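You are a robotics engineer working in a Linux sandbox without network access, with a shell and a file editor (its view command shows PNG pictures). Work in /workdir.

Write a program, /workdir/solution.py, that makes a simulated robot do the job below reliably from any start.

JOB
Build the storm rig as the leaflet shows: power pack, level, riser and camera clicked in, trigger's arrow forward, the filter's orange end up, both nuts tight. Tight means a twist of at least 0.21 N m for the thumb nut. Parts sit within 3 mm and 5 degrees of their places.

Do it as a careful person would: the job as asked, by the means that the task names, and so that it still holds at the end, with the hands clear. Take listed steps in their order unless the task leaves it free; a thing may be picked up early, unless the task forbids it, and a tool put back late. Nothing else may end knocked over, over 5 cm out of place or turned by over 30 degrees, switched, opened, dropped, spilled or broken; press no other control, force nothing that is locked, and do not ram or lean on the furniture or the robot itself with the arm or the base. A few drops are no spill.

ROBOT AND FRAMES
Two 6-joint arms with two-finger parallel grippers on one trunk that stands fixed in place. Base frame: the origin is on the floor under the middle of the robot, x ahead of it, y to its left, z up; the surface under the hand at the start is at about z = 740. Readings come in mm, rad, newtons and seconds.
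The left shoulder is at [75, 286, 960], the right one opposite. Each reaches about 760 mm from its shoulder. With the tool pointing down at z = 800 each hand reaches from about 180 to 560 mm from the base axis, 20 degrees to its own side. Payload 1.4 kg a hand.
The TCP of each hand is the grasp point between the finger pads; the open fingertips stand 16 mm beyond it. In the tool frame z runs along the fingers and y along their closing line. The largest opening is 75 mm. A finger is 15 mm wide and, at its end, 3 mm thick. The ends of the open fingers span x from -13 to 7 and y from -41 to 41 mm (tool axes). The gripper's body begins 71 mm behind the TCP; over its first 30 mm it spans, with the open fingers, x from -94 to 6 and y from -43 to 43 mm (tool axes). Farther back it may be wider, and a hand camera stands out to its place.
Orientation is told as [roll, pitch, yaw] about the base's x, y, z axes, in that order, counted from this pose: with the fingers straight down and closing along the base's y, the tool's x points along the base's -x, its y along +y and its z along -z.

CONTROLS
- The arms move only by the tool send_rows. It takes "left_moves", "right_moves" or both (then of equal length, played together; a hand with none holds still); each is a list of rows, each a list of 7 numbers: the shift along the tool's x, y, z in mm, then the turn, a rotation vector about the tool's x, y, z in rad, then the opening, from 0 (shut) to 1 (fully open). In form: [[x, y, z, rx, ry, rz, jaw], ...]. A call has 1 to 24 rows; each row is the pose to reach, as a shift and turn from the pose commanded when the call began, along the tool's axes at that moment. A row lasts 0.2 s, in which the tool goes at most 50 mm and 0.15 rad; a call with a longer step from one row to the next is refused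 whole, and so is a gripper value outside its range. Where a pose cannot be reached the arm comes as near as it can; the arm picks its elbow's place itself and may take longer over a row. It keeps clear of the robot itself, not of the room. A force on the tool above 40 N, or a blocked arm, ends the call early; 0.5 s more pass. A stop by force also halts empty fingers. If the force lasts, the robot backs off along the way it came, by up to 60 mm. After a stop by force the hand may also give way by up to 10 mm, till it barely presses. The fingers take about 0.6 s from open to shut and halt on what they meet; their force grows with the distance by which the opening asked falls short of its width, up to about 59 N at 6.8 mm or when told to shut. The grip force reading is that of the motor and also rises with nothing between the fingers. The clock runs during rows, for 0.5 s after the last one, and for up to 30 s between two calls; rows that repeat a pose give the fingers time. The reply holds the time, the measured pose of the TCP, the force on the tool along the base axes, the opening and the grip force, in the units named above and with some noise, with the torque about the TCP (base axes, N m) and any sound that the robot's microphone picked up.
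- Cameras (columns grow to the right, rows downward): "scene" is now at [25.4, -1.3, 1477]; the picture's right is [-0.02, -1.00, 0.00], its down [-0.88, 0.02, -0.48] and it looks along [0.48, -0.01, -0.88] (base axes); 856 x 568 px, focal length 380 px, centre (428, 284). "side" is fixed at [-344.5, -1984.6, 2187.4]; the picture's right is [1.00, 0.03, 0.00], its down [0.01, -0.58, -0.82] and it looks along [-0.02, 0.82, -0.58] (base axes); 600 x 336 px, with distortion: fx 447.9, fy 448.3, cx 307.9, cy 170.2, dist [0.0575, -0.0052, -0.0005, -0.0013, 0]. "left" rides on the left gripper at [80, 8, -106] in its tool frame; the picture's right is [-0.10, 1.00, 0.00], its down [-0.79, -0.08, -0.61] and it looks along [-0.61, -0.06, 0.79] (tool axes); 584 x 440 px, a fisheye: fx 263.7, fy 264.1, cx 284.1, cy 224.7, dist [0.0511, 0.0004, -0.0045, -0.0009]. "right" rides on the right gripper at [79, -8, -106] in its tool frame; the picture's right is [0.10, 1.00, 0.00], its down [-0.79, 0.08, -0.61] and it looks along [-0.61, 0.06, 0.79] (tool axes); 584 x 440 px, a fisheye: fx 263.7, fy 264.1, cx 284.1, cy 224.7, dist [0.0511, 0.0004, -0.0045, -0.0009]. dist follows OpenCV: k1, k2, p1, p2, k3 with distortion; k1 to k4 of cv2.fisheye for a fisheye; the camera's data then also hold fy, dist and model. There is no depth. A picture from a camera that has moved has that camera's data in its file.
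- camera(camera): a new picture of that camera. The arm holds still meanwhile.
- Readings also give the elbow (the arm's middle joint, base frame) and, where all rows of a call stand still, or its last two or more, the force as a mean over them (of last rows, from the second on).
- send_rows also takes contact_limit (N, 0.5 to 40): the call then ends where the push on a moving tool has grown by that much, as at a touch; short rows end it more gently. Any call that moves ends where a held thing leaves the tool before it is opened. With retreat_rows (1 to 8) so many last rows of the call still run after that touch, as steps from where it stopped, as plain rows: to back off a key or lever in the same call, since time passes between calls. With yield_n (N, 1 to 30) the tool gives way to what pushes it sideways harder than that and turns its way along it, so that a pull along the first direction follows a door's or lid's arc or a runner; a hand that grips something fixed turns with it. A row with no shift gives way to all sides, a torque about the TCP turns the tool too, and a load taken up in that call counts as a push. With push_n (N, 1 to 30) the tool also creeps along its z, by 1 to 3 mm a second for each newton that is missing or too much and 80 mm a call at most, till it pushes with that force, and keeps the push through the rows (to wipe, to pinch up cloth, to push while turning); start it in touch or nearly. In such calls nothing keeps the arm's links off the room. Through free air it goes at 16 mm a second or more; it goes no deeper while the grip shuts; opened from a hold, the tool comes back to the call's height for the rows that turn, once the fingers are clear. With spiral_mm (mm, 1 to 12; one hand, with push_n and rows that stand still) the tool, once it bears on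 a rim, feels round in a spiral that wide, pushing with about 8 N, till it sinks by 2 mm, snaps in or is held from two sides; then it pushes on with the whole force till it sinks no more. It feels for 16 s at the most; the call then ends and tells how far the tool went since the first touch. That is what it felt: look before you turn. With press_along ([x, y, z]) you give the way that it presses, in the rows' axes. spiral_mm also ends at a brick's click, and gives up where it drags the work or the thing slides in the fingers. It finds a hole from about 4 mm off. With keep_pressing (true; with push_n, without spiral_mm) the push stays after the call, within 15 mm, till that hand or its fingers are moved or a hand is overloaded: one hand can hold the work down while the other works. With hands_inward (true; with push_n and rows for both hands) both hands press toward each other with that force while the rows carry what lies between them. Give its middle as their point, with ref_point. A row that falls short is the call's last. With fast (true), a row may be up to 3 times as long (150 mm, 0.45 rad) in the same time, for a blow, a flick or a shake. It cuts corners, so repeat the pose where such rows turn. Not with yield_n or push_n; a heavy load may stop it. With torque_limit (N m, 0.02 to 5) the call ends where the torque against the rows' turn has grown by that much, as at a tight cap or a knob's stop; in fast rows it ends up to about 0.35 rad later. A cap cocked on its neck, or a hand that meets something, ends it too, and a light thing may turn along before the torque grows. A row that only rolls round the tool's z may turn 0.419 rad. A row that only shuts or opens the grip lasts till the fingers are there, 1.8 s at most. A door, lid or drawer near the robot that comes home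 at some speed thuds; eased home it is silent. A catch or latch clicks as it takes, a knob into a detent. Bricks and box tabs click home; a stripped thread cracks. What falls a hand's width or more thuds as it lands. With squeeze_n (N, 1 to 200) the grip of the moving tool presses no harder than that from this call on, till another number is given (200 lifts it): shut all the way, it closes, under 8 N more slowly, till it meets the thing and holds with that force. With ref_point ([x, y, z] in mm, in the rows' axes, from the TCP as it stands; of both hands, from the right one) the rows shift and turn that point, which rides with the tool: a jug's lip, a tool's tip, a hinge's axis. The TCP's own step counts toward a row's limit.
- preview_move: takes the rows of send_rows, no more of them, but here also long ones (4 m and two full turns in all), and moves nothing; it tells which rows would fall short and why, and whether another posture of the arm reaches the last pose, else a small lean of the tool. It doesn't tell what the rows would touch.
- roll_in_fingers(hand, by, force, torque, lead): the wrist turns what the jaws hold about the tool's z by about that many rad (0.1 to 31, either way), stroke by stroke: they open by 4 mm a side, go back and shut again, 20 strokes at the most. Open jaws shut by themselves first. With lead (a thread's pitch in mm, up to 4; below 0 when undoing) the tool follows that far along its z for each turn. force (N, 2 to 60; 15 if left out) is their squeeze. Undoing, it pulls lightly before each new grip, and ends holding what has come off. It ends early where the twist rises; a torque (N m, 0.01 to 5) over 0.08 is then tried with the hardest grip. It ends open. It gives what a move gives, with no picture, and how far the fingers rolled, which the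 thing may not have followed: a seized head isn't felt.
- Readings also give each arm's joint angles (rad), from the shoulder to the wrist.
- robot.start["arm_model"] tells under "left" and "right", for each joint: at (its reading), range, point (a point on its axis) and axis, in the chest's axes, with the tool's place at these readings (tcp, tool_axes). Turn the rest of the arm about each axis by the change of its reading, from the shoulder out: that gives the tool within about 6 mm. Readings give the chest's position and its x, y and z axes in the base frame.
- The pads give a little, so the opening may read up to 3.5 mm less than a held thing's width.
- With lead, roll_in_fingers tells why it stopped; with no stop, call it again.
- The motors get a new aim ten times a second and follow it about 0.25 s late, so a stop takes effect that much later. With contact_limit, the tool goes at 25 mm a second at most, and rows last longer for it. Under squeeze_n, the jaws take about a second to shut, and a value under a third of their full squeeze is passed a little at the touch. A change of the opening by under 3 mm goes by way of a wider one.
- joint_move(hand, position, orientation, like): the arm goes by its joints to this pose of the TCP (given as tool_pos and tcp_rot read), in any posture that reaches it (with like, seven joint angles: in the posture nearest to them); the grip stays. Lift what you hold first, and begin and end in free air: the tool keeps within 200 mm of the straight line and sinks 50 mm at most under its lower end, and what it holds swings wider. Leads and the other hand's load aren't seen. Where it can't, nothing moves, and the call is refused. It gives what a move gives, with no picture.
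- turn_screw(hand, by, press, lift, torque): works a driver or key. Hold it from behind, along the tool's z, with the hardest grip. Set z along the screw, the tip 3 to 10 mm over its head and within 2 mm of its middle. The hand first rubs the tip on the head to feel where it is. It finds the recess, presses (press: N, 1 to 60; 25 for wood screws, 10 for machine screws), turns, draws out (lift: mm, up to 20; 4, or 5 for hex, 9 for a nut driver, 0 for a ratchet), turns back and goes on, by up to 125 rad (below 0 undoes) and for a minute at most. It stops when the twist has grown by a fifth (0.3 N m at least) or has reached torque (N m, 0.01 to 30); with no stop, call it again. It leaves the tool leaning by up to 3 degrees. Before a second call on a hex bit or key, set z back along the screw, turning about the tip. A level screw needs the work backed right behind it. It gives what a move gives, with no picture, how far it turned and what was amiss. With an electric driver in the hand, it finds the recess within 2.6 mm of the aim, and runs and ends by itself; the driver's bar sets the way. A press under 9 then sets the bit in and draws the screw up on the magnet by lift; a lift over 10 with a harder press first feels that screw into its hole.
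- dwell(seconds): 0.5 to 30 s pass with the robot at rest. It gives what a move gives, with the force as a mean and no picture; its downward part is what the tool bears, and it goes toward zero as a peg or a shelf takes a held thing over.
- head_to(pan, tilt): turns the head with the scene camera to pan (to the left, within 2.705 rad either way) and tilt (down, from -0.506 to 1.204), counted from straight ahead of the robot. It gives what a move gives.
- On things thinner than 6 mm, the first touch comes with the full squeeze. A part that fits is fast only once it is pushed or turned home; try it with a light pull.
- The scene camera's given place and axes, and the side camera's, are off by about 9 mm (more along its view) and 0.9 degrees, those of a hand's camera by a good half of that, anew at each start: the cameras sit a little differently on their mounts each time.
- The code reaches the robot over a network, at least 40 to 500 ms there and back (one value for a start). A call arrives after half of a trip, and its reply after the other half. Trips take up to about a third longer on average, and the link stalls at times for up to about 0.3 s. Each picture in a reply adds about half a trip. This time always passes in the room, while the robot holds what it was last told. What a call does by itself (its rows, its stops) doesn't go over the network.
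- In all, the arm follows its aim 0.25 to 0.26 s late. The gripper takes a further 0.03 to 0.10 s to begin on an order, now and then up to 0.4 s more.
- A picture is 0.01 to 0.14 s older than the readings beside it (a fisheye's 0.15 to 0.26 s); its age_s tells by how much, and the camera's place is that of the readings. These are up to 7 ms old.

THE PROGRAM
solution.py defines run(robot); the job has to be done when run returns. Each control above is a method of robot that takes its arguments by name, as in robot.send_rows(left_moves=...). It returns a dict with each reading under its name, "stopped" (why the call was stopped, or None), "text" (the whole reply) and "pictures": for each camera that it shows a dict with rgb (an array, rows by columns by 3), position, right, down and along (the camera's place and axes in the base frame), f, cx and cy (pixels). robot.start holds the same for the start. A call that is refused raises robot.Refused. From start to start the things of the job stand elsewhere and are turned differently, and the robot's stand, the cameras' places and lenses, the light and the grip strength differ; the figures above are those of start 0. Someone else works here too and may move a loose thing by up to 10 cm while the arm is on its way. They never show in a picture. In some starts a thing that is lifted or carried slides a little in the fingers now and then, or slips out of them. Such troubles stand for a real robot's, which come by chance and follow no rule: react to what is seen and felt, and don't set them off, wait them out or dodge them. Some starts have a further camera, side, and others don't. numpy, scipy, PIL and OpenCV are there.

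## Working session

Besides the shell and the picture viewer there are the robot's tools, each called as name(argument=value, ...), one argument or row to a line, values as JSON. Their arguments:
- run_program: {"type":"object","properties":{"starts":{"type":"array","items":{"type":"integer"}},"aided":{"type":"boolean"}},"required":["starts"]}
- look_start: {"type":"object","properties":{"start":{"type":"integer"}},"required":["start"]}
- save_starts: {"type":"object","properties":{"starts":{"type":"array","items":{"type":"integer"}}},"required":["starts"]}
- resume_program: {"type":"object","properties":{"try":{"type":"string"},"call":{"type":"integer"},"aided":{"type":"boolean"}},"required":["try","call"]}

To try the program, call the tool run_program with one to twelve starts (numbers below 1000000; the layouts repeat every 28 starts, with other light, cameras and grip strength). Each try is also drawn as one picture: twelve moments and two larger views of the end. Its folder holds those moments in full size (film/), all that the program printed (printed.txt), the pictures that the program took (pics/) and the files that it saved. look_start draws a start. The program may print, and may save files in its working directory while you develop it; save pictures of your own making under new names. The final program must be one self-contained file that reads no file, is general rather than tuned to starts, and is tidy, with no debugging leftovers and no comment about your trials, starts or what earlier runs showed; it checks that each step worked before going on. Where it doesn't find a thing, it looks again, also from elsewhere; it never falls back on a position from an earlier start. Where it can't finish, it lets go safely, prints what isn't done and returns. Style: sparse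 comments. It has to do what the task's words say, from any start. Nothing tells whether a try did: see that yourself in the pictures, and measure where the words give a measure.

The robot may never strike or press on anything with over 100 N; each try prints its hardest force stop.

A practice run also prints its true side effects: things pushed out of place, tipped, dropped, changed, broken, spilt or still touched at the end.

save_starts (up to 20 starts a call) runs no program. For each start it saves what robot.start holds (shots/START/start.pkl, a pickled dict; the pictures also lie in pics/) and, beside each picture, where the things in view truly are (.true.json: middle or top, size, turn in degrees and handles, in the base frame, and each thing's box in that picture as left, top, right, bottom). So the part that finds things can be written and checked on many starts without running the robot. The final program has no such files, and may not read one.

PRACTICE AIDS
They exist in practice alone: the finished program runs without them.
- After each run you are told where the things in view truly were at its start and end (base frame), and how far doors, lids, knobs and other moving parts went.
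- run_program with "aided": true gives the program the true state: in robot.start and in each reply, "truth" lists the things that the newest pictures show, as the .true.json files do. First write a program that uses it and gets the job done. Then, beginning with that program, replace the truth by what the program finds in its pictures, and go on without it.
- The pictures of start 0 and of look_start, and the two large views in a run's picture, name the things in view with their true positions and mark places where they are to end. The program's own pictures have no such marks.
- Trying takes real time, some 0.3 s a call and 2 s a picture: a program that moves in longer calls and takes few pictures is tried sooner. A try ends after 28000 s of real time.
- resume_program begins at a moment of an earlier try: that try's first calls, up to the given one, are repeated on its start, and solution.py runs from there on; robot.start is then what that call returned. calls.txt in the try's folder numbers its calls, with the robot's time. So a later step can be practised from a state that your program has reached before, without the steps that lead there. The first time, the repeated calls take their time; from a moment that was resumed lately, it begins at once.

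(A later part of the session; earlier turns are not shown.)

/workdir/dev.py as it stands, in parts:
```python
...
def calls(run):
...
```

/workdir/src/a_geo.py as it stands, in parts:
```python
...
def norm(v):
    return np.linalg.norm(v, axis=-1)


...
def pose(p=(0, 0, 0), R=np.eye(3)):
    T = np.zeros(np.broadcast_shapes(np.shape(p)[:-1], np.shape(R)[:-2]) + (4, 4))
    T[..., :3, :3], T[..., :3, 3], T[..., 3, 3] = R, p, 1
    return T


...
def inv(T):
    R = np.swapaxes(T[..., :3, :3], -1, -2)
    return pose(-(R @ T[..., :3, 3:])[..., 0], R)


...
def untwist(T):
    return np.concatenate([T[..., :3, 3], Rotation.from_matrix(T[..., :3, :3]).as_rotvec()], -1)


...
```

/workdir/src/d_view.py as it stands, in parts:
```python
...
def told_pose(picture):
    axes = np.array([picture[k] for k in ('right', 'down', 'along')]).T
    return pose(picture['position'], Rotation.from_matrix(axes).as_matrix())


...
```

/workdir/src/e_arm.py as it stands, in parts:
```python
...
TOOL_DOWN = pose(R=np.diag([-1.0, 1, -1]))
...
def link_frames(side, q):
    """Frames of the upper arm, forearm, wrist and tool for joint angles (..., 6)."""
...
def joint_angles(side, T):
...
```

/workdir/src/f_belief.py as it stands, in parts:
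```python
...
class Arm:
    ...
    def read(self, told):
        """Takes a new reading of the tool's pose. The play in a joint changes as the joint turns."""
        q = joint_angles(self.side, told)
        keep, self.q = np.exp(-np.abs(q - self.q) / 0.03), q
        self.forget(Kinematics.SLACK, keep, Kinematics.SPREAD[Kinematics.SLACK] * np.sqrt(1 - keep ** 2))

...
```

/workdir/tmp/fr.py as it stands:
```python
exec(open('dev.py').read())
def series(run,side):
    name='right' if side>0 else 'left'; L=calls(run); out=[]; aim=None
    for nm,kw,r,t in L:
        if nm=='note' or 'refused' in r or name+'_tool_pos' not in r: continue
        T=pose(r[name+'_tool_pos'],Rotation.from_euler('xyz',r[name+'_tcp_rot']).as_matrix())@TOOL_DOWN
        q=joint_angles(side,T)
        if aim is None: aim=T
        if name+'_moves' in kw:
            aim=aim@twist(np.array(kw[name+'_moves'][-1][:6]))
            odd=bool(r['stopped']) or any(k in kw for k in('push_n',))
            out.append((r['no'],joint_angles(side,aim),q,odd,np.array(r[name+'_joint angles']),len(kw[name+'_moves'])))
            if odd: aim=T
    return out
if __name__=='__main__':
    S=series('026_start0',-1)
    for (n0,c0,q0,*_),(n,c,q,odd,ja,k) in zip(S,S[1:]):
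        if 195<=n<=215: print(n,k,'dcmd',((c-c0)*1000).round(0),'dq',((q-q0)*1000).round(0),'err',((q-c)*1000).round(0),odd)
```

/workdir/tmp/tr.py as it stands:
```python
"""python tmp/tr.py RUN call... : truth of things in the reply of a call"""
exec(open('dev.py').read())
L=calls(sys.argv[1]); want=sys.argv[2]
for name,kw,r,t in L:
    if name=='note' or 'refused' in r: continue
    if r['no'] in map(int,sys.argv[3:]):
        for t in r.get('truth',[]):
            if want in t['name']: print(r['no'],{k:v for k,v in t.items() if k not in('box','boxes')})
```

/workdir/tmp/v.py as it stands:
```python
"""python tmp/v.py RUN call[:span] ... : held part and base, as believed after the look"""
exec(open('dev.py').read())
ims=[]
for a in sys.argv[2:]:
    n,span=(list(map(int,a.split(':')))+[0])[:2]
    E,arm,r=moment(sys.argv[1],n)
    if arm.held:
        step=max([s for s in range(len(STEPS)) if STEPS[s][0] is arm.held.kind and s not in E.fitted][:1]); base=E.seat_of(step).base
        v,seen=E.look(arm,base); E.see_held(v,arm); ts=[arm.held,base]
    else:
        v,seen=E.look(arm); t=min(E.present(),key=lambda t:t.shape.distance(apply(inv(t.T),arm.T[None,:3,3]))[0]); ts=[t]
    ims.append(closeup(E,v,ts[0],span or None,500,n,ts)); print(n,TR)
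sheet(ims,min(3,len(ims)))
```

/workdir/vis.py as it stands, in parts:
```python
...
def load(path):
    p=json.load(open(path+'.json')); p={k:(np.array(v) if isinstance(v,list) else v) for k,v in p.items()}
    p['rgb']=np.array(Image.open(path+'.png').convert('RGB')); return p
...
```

```bash
cd /workdir && cat > tmp/fr3.py <<'E'
exec(open('dev.py').read())
for run in sys.argv[1:]:
  L=calls(run)
  for name in('left','right'):
    mount=None; D=[]; Q=[]
    for nm,kw,r,t in L:
        if nm=='note' or 'refused' in r: continue
        if name+'_tool_pos' in r:
            T=pose(r[name+'_tool_pos'],Rotation.from_euler('xyz',r[name+'_tcp_rot']).as_matrix())@TOOL_DOWN
            if mount is None: mount=inv(T)@told_pose(r['pictures'][name]); print(run,name,untwist(mount),r['pictures'][name]['position'],r[name+'_tool_pos'],r[name+'_tcp_rot'])
        elif name in r['pictures']: D.append(untwist(inv(T)@told_pose(r['pictures'][name])@inv(mount))*np.r_[1,1,1,1e3,1e3,1e3]); Q.append(T[:3,:3]@D[-1][:3])
    D=np.array(D); Q=np.array(Q)
    if len(D): print('  ',len(D),'median',np.median(D,0),'mad',np.median(abs(D-np.median(D,0)),0),' base frame',np.median(Q,0),np.median(abs(Q-np.median(Q,0)),0))
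E
python tmp/fr3.py 026_start0 026_start3 026_start4 026_start5; python - <<'E'
import pickle
L=pickle.load(open('/workdir/runs/026_start3/calls.pkl','rb'))
for l in L:
    if l[0]=='camera': print({k:v for k,v in l[2].items() if k!='truth'}); break
E
```

```text
026_start0 left [  79.76    7.23 -106.94   -0.5    -0.55    1.6 ] [ 184.7   75.2 1101.4] [264.1, 66.5, 994.3] [-0.01, 0.003, -0.005]
   31 median [-0.73  0.3   0.06 -0.43 -0.64  0.28] mad [0.41 0.26 0.25 0.75 0.67 0.29]  base frame [ 0.18 -0.48  0.45] [0.2  0.62 0.14]
026_start0 right [  79.13   -7.82 -106.36   -0.53   -0.48    1.41] [ 268.3 -195.5 1064.7] [347.4, -186.7, 958.4] [0.007, 0.0, 0.003]
   30 median [ 0.1  -0.1   0.13 -0.13 -0.9   0.94] mad [0.14 0.21 0.12 0.35 0.46 0.53]  base frame [ 0.11 -0.11 -0.14] [0.17 0.13 0.1 ]
026_start3 left [  79.97    8.12 -107.09   -0.5    -0.55    1.6 ] [ 193.8   -3.1 1065. ] [274.5, -11.7, 958.5] [-0.003, -0.007, -0.002]
   89 median [-0.41 -0.41 -0.2   0.4   0.92  0.22] mad [0.23 0.37 0.11 0.56 0.54 0.34]  base frame [-0.35 -0.07  0.27] [0.4  0.39 0.19]
026_start3 right [  79.84   -8.25 -106.24   -0.53   -0.48    1.41] [ 179.9 -306.5 1089. ] [259.7, -297.4, 982.8] [0.005, 0.0, 0.004]
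   100 median [-0.1   0.36  0.07 -0.21  0.63  0.22] mad [0.19 0.17 0.15 0.62 0.69 0.47]  base frame [-0.03 -0.23 -0.03] [0.39 0.22 0.12]
026_start4 left [  77.35    7.03 -103.83   -0.5    -0.55    1.6 ] [ 247.1   85.  1062.9] [324.1, 78.1, 958.8] [0.005, 0.003, -0.005]
   48 median [-1.11  0.01  0.24 -0.34  0.2   0.03] mad [0.28 0.16 0.15 0.76 0.55 0.41]  base frame [ 0.24 -1.01  0.02] [0.22 0.37 0.14]
026_start4 right [  79.1    -7.8  -106.49   -0.53   -0.48    1.41] [ 273.3 -186.5 1064.5] [352.8, -177.5, 958.4] [0.009, -0.004, 0.003]
   12 median [ 0.08 -0.34  0.39 -0.2  -0.5   0.72] mad [0.18 0.13 0.12 0.36 0.37 0.32]  base frame [ 0.14 -0.32 -0.36] [0.1  0.09 0.12]
026_start5 left [  79.81    8.68 -107.12   -0.5    -0.55    1.6 ] [ 193.6    9.2 1065.4] [273.9, -0.1, 958.7] [-0.002, -0.005, -0.005]
   12 median [-0.37 -0.59 -0.09  1.7   0.43 -0.94] mad [0.25 0.23 0.19 0.47 0.42 0.68]  base frame [ 0.11 -0.39  0.29] [0.52 0.13 0.23]
026_start5 right [  77.82   -7.8  -103.91   -0.53   -0.48    1.42] [ 190.7 -371.2 1061.4] [269.0, -362.8, 957.9] [0.002, -0.005, 0.005]
   74 median [-0.13  0.49  0.06 -1.65 -1.2  -0.46] mad [0.15 0.33 0.11 0.85 0.6  0.49]  base frame [-0.47  0.08 -0.06] [0.34 0.19 0.11]
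{'stopped': None, 'text': 'taken', 'taken': '', 'pictures': {'scene': {'position': array([  22.3,  -21.9, 1477.3]), 'right': array([-0.3055, -0.9522,  0.    ]), 'down': array([-0.8326,  0.2671, -0.4852]), 'along': array([ 0.462 , -0.1482, -0.8744]), 'f': 392.1, 'cx': 428.0, 'cy': 284.0, 'age_s': 0.048}}}
```

```bash
cd /workdir && cat > tmp/fr4.py <<'E'
exec(open('dev.py').read())
for run in sys.argv[1:]:
  L=calls(run)
  for name,side in(('left',-1),('right',1)):
    A=[];B=[];J=[];C=[];Ts=[]
    for nm,kw,r,t in L:
        if nm=='note' or 'refused' in r: continue
        if name+'_tool_pos' in r:
            T=pose(r[name+'_tool_pos'],Rotation.from_euler('xyz',r[name+'_tcp_rot']).as_matrix())@TOOL_DOWN; ja=np.array(r[name+'_joint angles'])
            J.append(np.r_[ja[[0,1,3,4,5,6]]-joint_angles(side,T)]); Ts.append(T[:3,3]-link_frames(side,ja[[0,1,3,4,5,6]])[3][:3,3])
        elif name in r['pictures']: A.append(np.c_[T[:3,:3],np.eye(3)]); B.append(r['pictures'][name]['position']-T[:3,3])
    A=np.array(A);B=np.array(B);J=np.array(J)*1000;Ts=np.array(Ts); w=np.ones(len(A))
    for _ in range(5):
        x=np.linalg.lstsq((A*w[:,None,None]).reshape(-1,6),(B*w[:,None]).ravel(),rcond=None)[0]; res=B-A@x; w=1/np.sqrt(.04+(res**2).sum(1))
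    print(run,name,x,'res mad',np.median(abs(res),0),'| joints',np.median(J,0),np.median(abs(J-np.median(J,0)),0),'| T-FK',np.median(Ts,0),np.median(abs(Ts-np.median(Ts,0)),0))
E
python tmp/fr4.py 026_start0 026_start3 026_start4 026_start5 026_start2 026_start8
```

```text
026_start0 left [  79.48    7.77 -106.38   -0.36   -0.42    0.63] res mad [0.16 0.15 0.16] | joints [ 0.25 -0.49  0.97 -1.03  0.8   0.26] [0.69 0.41 0.55 1.08 0.35 0.42] | T-FK [-0.07 -0.07  0.14] [0.13 0.12 0.08]
026_start0 right [  79.45   -7.81 -106.58    0.28   -0.07   -0.41] res mad [0.12 0.08 0.1 ] | joints [-0.09  0.49  0.91  0.07  0.75 -0.14] [0.28 0.42 0.56 0.75 0.44 0.47] | T-FK [ 0.17 -0.16  0.35] [0.09 0.22 0.12]
026_start3 left [  79.5     7.8  -106.38   -0.61    0.3     0.86] res mad [0.12 0.13 0.11] | joints [-0.16 -0.    1.04 -0.67 -0.15 -0.15] [0.64 0.92 0.98 0.59 0.49 0.7 ] | T-FK [0.03 0.01 0.21] [0.21 0.14 0.23]
026_start3 right [  79.52   -7.79 -106.23   -0.03   -0.41   -0.03] res mad [0.12 0.11 0.13] | joints [ 0.19  0.05  0.13 -0.77  0.39 -0.63] [0.14 0.17 0.38 0.59 1.01 0.42] | T-FK [0.14 0.14 0.05] [0.12 0.09 0.09]
026_start4 left [  76.56    7.53 -102.72   -0.6    -0.42    0.91] res mad [0.08 0.11 0.1 ] | joints [ 0.06  0.18  0.15 -0.26  0.02  0.06] [0.4  0.63 0.76 0.8  0.52 0.65] | T-FK [ 0.01 -0.04  0.12] [0.15 0.16 0.16]
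026_start4 right [  79.49   -7.92 -106.26    0.36   -0.15   -0.06] res mad [0.08 0.06 0.09] | joints [ 0.74  0.38  0.99 -1.33  0.29  0.79] [0.24 0.34 0.33 0.28 0.05 0.41] | T-FK [-0.14  0.04  0.34] [0.06 0.06 0.07]
026_start5 left [  79.61    7.6  -106.32   -0.04    0.76    0.92] res mad [0.14 0.07 0.17] | joints [ 0.61 -0.53  1.38 -1.36  0.94  1.21] [0.57 0.02 0.64 0.54 1.01 0.39] | T-FK [-0.01 -0.03  0.29] [0.02 0.07 0.06]
026_start5 right [  77.58   -7.58 -103.73   -0.28   -0.2    -0.02] res mad [0.09 0.1  0.11] | joints [ 0.19  0.08 -0.13 -0.04 -0.14  0.11] [0.59 0.56 0.72 0.92 0.44 0.54] | T-FK [-0.04 -0.07  0.03] [0.21 0.16 0.17]
026_start2 left [  79.44    7.76 -106.38   -0.63    0.39    0.84] res mad [0.1  0.11 0.12] | joints [0.39 0.08 0.3  0.17 0.67 0.36] [0.16 0.58 0.7  0.7  0.24 0.18] | T-FK [-0.    0.04  0.14] [0.07 0.15 0.28]
026_start2 right [  79.52   -7.78 -106.17   -0.08   -0.39    0.04] res mad [0.1  0.12 0.13] | joints [-0.28 -0.02  0.31 -0.31  0.1  -0.28] [0.54 0.7  1.03 0.73 0.52 0.71] | T-FK [0.03 0.04 0.06] [0.16 0.19 0.14]
026_start8 left [  79.5     7.76 -106.34   -0.49    0.18    0.81] res mad [0.12 0.12 0.14] | joints [-0.02 -0.43  0.34  0.17 -0.08 -0.16] [0.39 0.67 0.9  0.37 0.07 0.36] | T-FK [0.   0.03 0.18] [0.09 0.1  0.09]
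026_start8 right [  79.53   -7.78 -106.31    0.08   -0.34   -0.1 ] res mad [0.11 0.12 0.12] | joints [ 0.09  0.28  0.15 -0.63  0.08  0.07] [0.54 0.6  0.79 0.76 0.52 0.61] | T-FK [-0.03  0.05  0.1 ] [0.17 0.17 0.16]
```

```bash
cd /workdir && cat > tmp/fr5.py <<'E'
exec(open('tmp/fr.py').read().split("if __name__")[0])
rows=[]
for s in (0,2,3,4,5,8):
  for side in(-1,1):
    S=series(f'026_start{s}',side)
    for (n_,c_,q_,o_,*_),(n0,c0,q0,o0,*_),(n,c,q,odd,ja,k) in zip(S,S[1:],S[2:]):
        if odd or o0 or o_ or k<3: continue
        T0,T1,C0,C1=link_frames(side,np.array([q0,q,c0,c]))[3]
        d=C1[:3,3]-C0[:3,3]; a=T1[:3,3]-T0[:3,3]
        rows.append((s,side,n,k,norm(d),norm(a-d),a@d/(d@d+1e-9),q[2],*(c-c0),*(q-q0),*(c0-c_)))
R=np.array(rows); pickle.dump(R,open('tmp/fr.pkl','wb'))
for lo,hi in((0.3,1),(1,2),(2,4),(4,8),(8,16),(16,40),(40,400)):
    for e0,e1 in((0,1.05),(1.05,1.4),(1.4,3)):
        m=(R[:,4]>lo)&(R[:,4]<hi)&(R[:,7]>e0)&(R[:,7]<e1)
        if m.sum()>3: print(lo,hi,'elbow',e0,m.sum(),'miss',np.percentile(R[m,5],[25,50,90]),'gain',np.percentile(R[m,6],[10,50,90]))
m=R[:,4]<5
for j in range(6):
    dc,dq,pc=R[m,8+j]*1e3,R[m,14+j]*1e3,R[m,20+j]*1e3; out=[]
    for same in(1,-1):
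        for lo,hi in((0,1.5),(1.5,3),(3,6),(6,12),(12,30)):
            k=(abs(dc)>lo)&(abs(dc)<hi)&(np.sign(dc*pc)==same)
            out.append('%4.1f±%3.1f'%(np.mean((dq-dc)[k]*np.sign(dc[k])),np.std((dq-dc)[k]*np.sign(dc[k]))) if k.sum()>4 else '        ')
        out.append('|')
    print(j,*out)
E
python tmp/fr5.py
```

```text
0.3 1 elbow 0 18 miss [0.75 0.96 2.48] gain [-0.06  0.79  3.21]
0.3 1 elbow 1.05 28 miss [0.69 0.96 2.35] gain [-0.05  1.09  2.27]
0.3 1 elbow 1.4 80 miss [0.54 0.76 1.65] gain [0.05 0.84 2.47]
1 2 elbow 0 56 miss [1.03 1.36 3.83] gain [0.22 0.92 2.48]
1 2 elbow 1.05 114 miss [0.87 1.18 2.45] gain [0.31 0.91 1.9 ]
1 2 elbow 1.4 193 miss [0.75 1.01 1.69] gain [0.32 0.89 1.71]
2 4 elbow 0 61 miss [1.37 2.26 4.55] gain [0.09 1.28 2.4 ]
2 4 elbow 1.05 69 miss [0.92 1.32 2.15] gain [0.4  0.94 1.33]
2 4 elbow 1.4 110 miss [0.84 1.17 1.96] gain [0.56 0.93 1.47]
4 8 elbow 0 52 miss [0.97 1.58 5.25] gain [0.75 1.08 1.96]
4 8 elbow 1.05 38 miss [1.08 1.46 3.58] gain [0.31 0.9  1.19]
4 8 elbow 1.4 71 miss [0.92 1.29 2.24] gain [0.69 0.98 1.22]
8 16 elbow 0 34 miss [1.31 1.84 4.29] gain [0.87 0.98 1.26]
8 16 elbow 1.05 48 miss [1.17 1.76 3.93] gain [0.69 0.98 1.09]
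8 16 elbow 1.4 65 miss [0.89 1.34 3.07] gain [0.74 0.99 1.1 ]
16 40 elbow 0 75 miss [1.62 2.68 8.57] gain [0.66 0.96 1.04]
16 40 elbow 1.05 61 miss [1.19 1.62 6.97] gain [0.69 1.   1.05]
16 40 elbow 1.4 189 miss [0.92 1.46 3.44] gain [0.86 0.99 1.03]
40 400 elbow 0 38 miss [1.93 2.88 7.44] gain [0.99 1.   1.01]
40 400 elbow 1.05 74 miss [1.78 2.65 5.88] gain [0.97 1.   1.01]
40 400 elbow 1.4 204 miss [1.69 2.48 5.81] gain [0.97 1.   1.01]
0  0.2±1.4  0.6±1.5  0.2±2.0                   | -0.2±1.2 -0.3±1.4  0.2±1.6  0.4±2.1          |
1  0.2±2.9 -0.4±2.6  0.1±3.6  0.9±4.9 -0.6±3.0 | -1.2±2.8 -1.6±3.0 -2.6±2.6 -4.1±2.5 -2.9±4.6 |
2  0.3±4.8  1.5±5.9  2.9±7.0  2.6±7.5  2.8±9.5 | -0.2±6.2 -0.4±4.6 -1.1±6.0 -0.0±6.2  1.7±9.2 |
3  1.0±4.7  0.4±5.6 -0.2±5.0  2.3±6.4 -1.2±8.7 | -1.8±4.6 -2.4±3.3 -1.8±3.9 -2.5±4.7 -4.5±6.4 |
4  0.1±2.1 -0.7±2.3 -0.5±3.4 -0.0±2.7 -9.2±9.2 | -0.6±1.7 -1.8±1.8 -2.2±2.3 -3.2±3.0          |
5 -0.2±1.8 -0.6±2.4 -1.2±3.0 -0.8±4.6 -6.2±13.0 | -1.0±3.6 -1.9±1.7 -3.3±1.4 -4.8±3.4          |
```

```bash
cd /workdir && python show.py "026_start5" 3 106 174 | cut -c1-170 | grep -v -E '^[0-9]+ r 3  '; python tmp/tr.py 026_start5 pack 115 121 138 170 173
```

```text
== 026_start5
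106 r 5  [476.9 -162.1 805.6] F [-2. -1. -2.] w 38.3 
109 look plat0.77/3 weig0.97/1
109 held pack0.49/0
114 look plat0.75/3 weig0.97/1
114 held pack0.55/4
114 aimed [9.3 -0.9 16.7]
115 r 19  [477.4 -161.4 803.4] F [2. 1. -3.] w 38.3 
116 r 4  [477.9 -157.4 801.8] F [3. 1. -2.] w 38.3 
119 r 8 {'contact_limit': 6} [478.8 -157. 795.2] F [1. -0. 1.] w 38.3 stopped in row 6 (right hand): the force on the tool changed by as much as was asked; the commanded 
119 lowered [-0.4 1.2 7.6]
120 r 8 {'push_n': 12} [478.1 -156.4 793.5] F [-1. -0. 10.] w 38.3 
121 look plat0.77/3 weig0.96/1
121 held pack0.59/1
121 seen [-1.2 0.4 7.1]
122 r 5  [478.9 -156.8 800.8] F [1. -0. -3.] w 38.3 
123 r 4  [476.9 -156.3 808.7] F [1. 0. -4.] w 38.3 
123 PRINT Setback: the power pack did not go home.
124 r 4  [477.6 -156.9 820. ] F [0. 0. -3.] w 38.3 
125 look plat0.80/2 weig0.97/0
125 held pack0.72/4
126 r 10  [479.1 -159.6 810.4] F [-1. -1. -2.] w 38.3 
128 look plat0.77/1 weig0.96/1
128 held pack0.50/0
133 look plat0.74/2 weig0.97/0
133 held pack0.55/4
133 aimed [9.3 -0.8 16.4]
134 r 18  [478.5 -159.8 801.5] F [3. 2. -2.] w 38.3 
135 r 4  [477.7 -158. 802.1] F [2. 1. -3.] w 38.3 
136 r 8 {'contact_limit': 6} [478. -156.8 795.2] F [3. 1. 4.] w 38.3 stopped in row 6 (right hand): the force on the tool changed by as much as was asked; the commanded p
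136 lowered [-0.9 1.1 7.8]
137 r 8 {'push_n': 12} [477.9 -157. 793.5] F [3. -0. 12.] w 38.3 
138 look plat0.78/3 weig0.96/1
138 held pack0.77/3
138 seen [-11.4 0.5 8. ]
139 r 5  [478.5 -157.5 799.3] F [0. -0. -3.] w 38.3 
140 r 4  [475.6 -157.3 808.8] F [-1. -0. -3.] w 38.3 
140 PRINT Setback: the power pack did not go home.
141 r 14  [267. -214. 797.] F [-0. 1. -1.] w 38.3 
142 look plat0.89/6 nut0.64/2
142 held pack0.74/1
143 r 5  [269.7 -219.5 781.1] F [-1. 0. -1.] w 38.3 
144 r 6 {'contact_limit': 5} [270. -218.6 777. ] F [1. 0. 4.] w 38.3 stopped in row 4 (right hand): the force on the tool changed by as much as was asked; the commanded p
145 r 1  [269.9 -220.8 777.1] F [1. 1. 0.] w 54.3 
146 r 7  [269.9 -220.8 831. ] F [0. 0. -1.] w 54.3 
147 look plat0.90/2 pack0.85/0 nut0.83/0
147 step 1 power pack right 0.0 0.3 False
148 r 4  [272.1 -219.1 833.5] F [2. 1. -1.] w 56.4 
149 look plat0.90/4 pack0.85/2 nut0.83/0
150 r 6  [271.9 -217.4 805.5] F [-0. 0. 1.] w 56.4 
151 look plat0.89/1 pack0.83/1 nut0.65/1
152 r 7 {'contact_limit': 14} [269.2 -219.5 777.1] F [-0. -0. 1.] w 56.4 
153 r 3 {'contact_limit': 14} [270.1 -218. 777. ] F [-1. -2. 0.] w 56.4 
154 r 1  [270.7 -216.7 777. ] F [1. 0. 5.] w 38.3 
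155 r 5  [272.7 -216.7 795.9] F [1. 0. -3.] w 38.3 
156 r 13  [475.8 -161.6 821.9] F [-1. -1. -1.] w 38.3 
157 look plat0.80/4 weig0.97/1
157 held pack0.66/3
158 r 4  [477.7 -162.6 806.4] F [0. 0. -1.] w 38.3 
162 look plat0.79/1 weig0.97/0
162 held pack0.53/1
167 look plat0.80/3 weig0.96/1
167 held pack0.52/0
167 aimed [-0.7 -0.3 15.1]
168 r 8 {'contact_limit': 6} [478.8 -159.9 796.4] F [-3. -1. -2.] w 38.3 stopped in row 5 (right hand): the force on the tool changed by as much as was asked; the command
168 lowered [-0.5 1.2 6.7]
169 r 8 {'push_n': 12} [479. -161.8 786.1] F [-7. -3. 11.] w 38.3 heard: snap
170 look plat0.79/16 weig0.97/4
170 held pack0.78/7
170 seen [0.3 0. -0.6]
171 r 1  [480.6 -161.4 781.1] F [-2. -1. 0.] w 46.2 
172 r 7  [481.1 -159.8 833.2] F [-0. -0. -0.] w 46.2 
173 look plat0.81/5 weig0.96/2 pack0.81/14
173 left [0.8 0.3 2.6] ['snap']
173 step 2 round weight left 30.0 3.0 False
174 r 17  [308.3 -517.4 965.6] F [3. -2. 1.] w 46.2 
115 {'name': 'power pack', 'centre': [476.0, -166.0, 785.0], 'size': [71.0, 39.0, 40.0], 'yaw': -92.0, 'tilt': 7, 'foot_top_z': [761.0, 809.0]}
121 {'name': 'power pack', 'centre': [478.0, -163.0, 777.0], 'size': [71.0, 39.0, 40.0], 'yaw': -92.0, 'tilt': 7, 'foot_top_z': [753.0, 802.0]}
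138 {'name': 'power pack', 'centre': [477.0, -163.0, 778.0], 'size': [71.0, 39.0, 40.0], 'yaw': -92.0, 'tilt': 7, 'foot_top_z': [753.0, 802.0]}
170 {'name': 'power pack', 'centre': [477.0, -171.0, 769.0], 'size': [71.0, 39.0, 40.0], 'yaw': -91.0, 'tilt': 0, 'foot_top_z': [749.0, 789.0]}
173 {'name': 'power pack', 'centre': [477.0, -171.0, 769.0], 'size': [71.0, 39.0, 40.0], 'yaw': -91.0, 'tilt': 0, 'foot_top_z': [749.0, 789.0]}
```

```bash
cd /workdir && python show.py "026_start5" 3 94 106 | cut -c1-170; python tmp/tr.py 026_start5 pack 105 109 142; python tmp/v.py 026_start5 105:170 109:170 114:170 125:170 138:170 142:170
```

```text
== 026_start5
94 look hold0.98/1 trig0.75/3 nut0.94/3
94 step 1 power pack right 0.0 0.3 False
95 r 17  [441.4 -432.6 890.1] F [4. -2. 0.] w 56.7 
96 r 16  [279.7 -226.8 829.6] F [-0. 0. 0.] w 56.7 
97 look plat0.87/0 roof0.87/2 pack0.85/1 came0.72/1 hold0.89/0 rise0.81/0 nut0.88/0
98 r 6  [277.7 -222.9 801.7] F [1. -1. 1.] w 56.7 
99 look plat0.85/2 roof0.84/2 pack0.81/2 came0.68/1 hold0.95/0 rise0.76/0 nut0.85/0
100 r 7 {'contact_limit': 14} [277.7 -221.5 773.5] F [0. -1. 0.] w 56.7 
101 r 3 {'contact_limit': 14} [277.6 -221.5 774.1] F [1. -1. -1.] w 56.7 
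102 r 1  [277.4 -221.4 774.4] F [0. -1. 0.] w 38.3 
103 r 5  [278.8 -221. 793. ] F [0. -0. -4.] w 38.3 
104 r 23  [477.6 -159.9 825.2] F [1. -0. -2.] w 38.3 
105 look plat0.80/3 weig0.97/1
105 held pack0.68/4
106 r 5  [476.9 -162.1 805.6] F [-2. -1. -2.] w 38.3 
105 {'name': 'power pack', 'centre': [477.0, -168.0, 807.0], 'size': [71.0, 39.0, 40.0], 'yaw': -91.0, 'tilt': 1, 'foot_top_z': [787.0, 828.0]}
109 {'name': 'power pack', 'centre': [477.0, -171.0, 788.0], 'size': [71.0, 39.0, 40.0], 'yaw': -91.0, 'tilt': 2, 'foot_top_z': [767.0, 810.0]}
142 {'name': 'power pack', 'centre': [266.0, -220.0, 781.0], 'size': [71.0, 39.0, 40.0], 'yaw': -103.0, 'tilt': 1, 'foot_top_z': [761.0, 802.0]}
105 ['pack0.68/4']
109 ['pack0.49/0']
114 ['pack0.55/4']
125 ['pack0.72/4']
138 ['pack0.77/3']
142 ['pack0.74/1']
```

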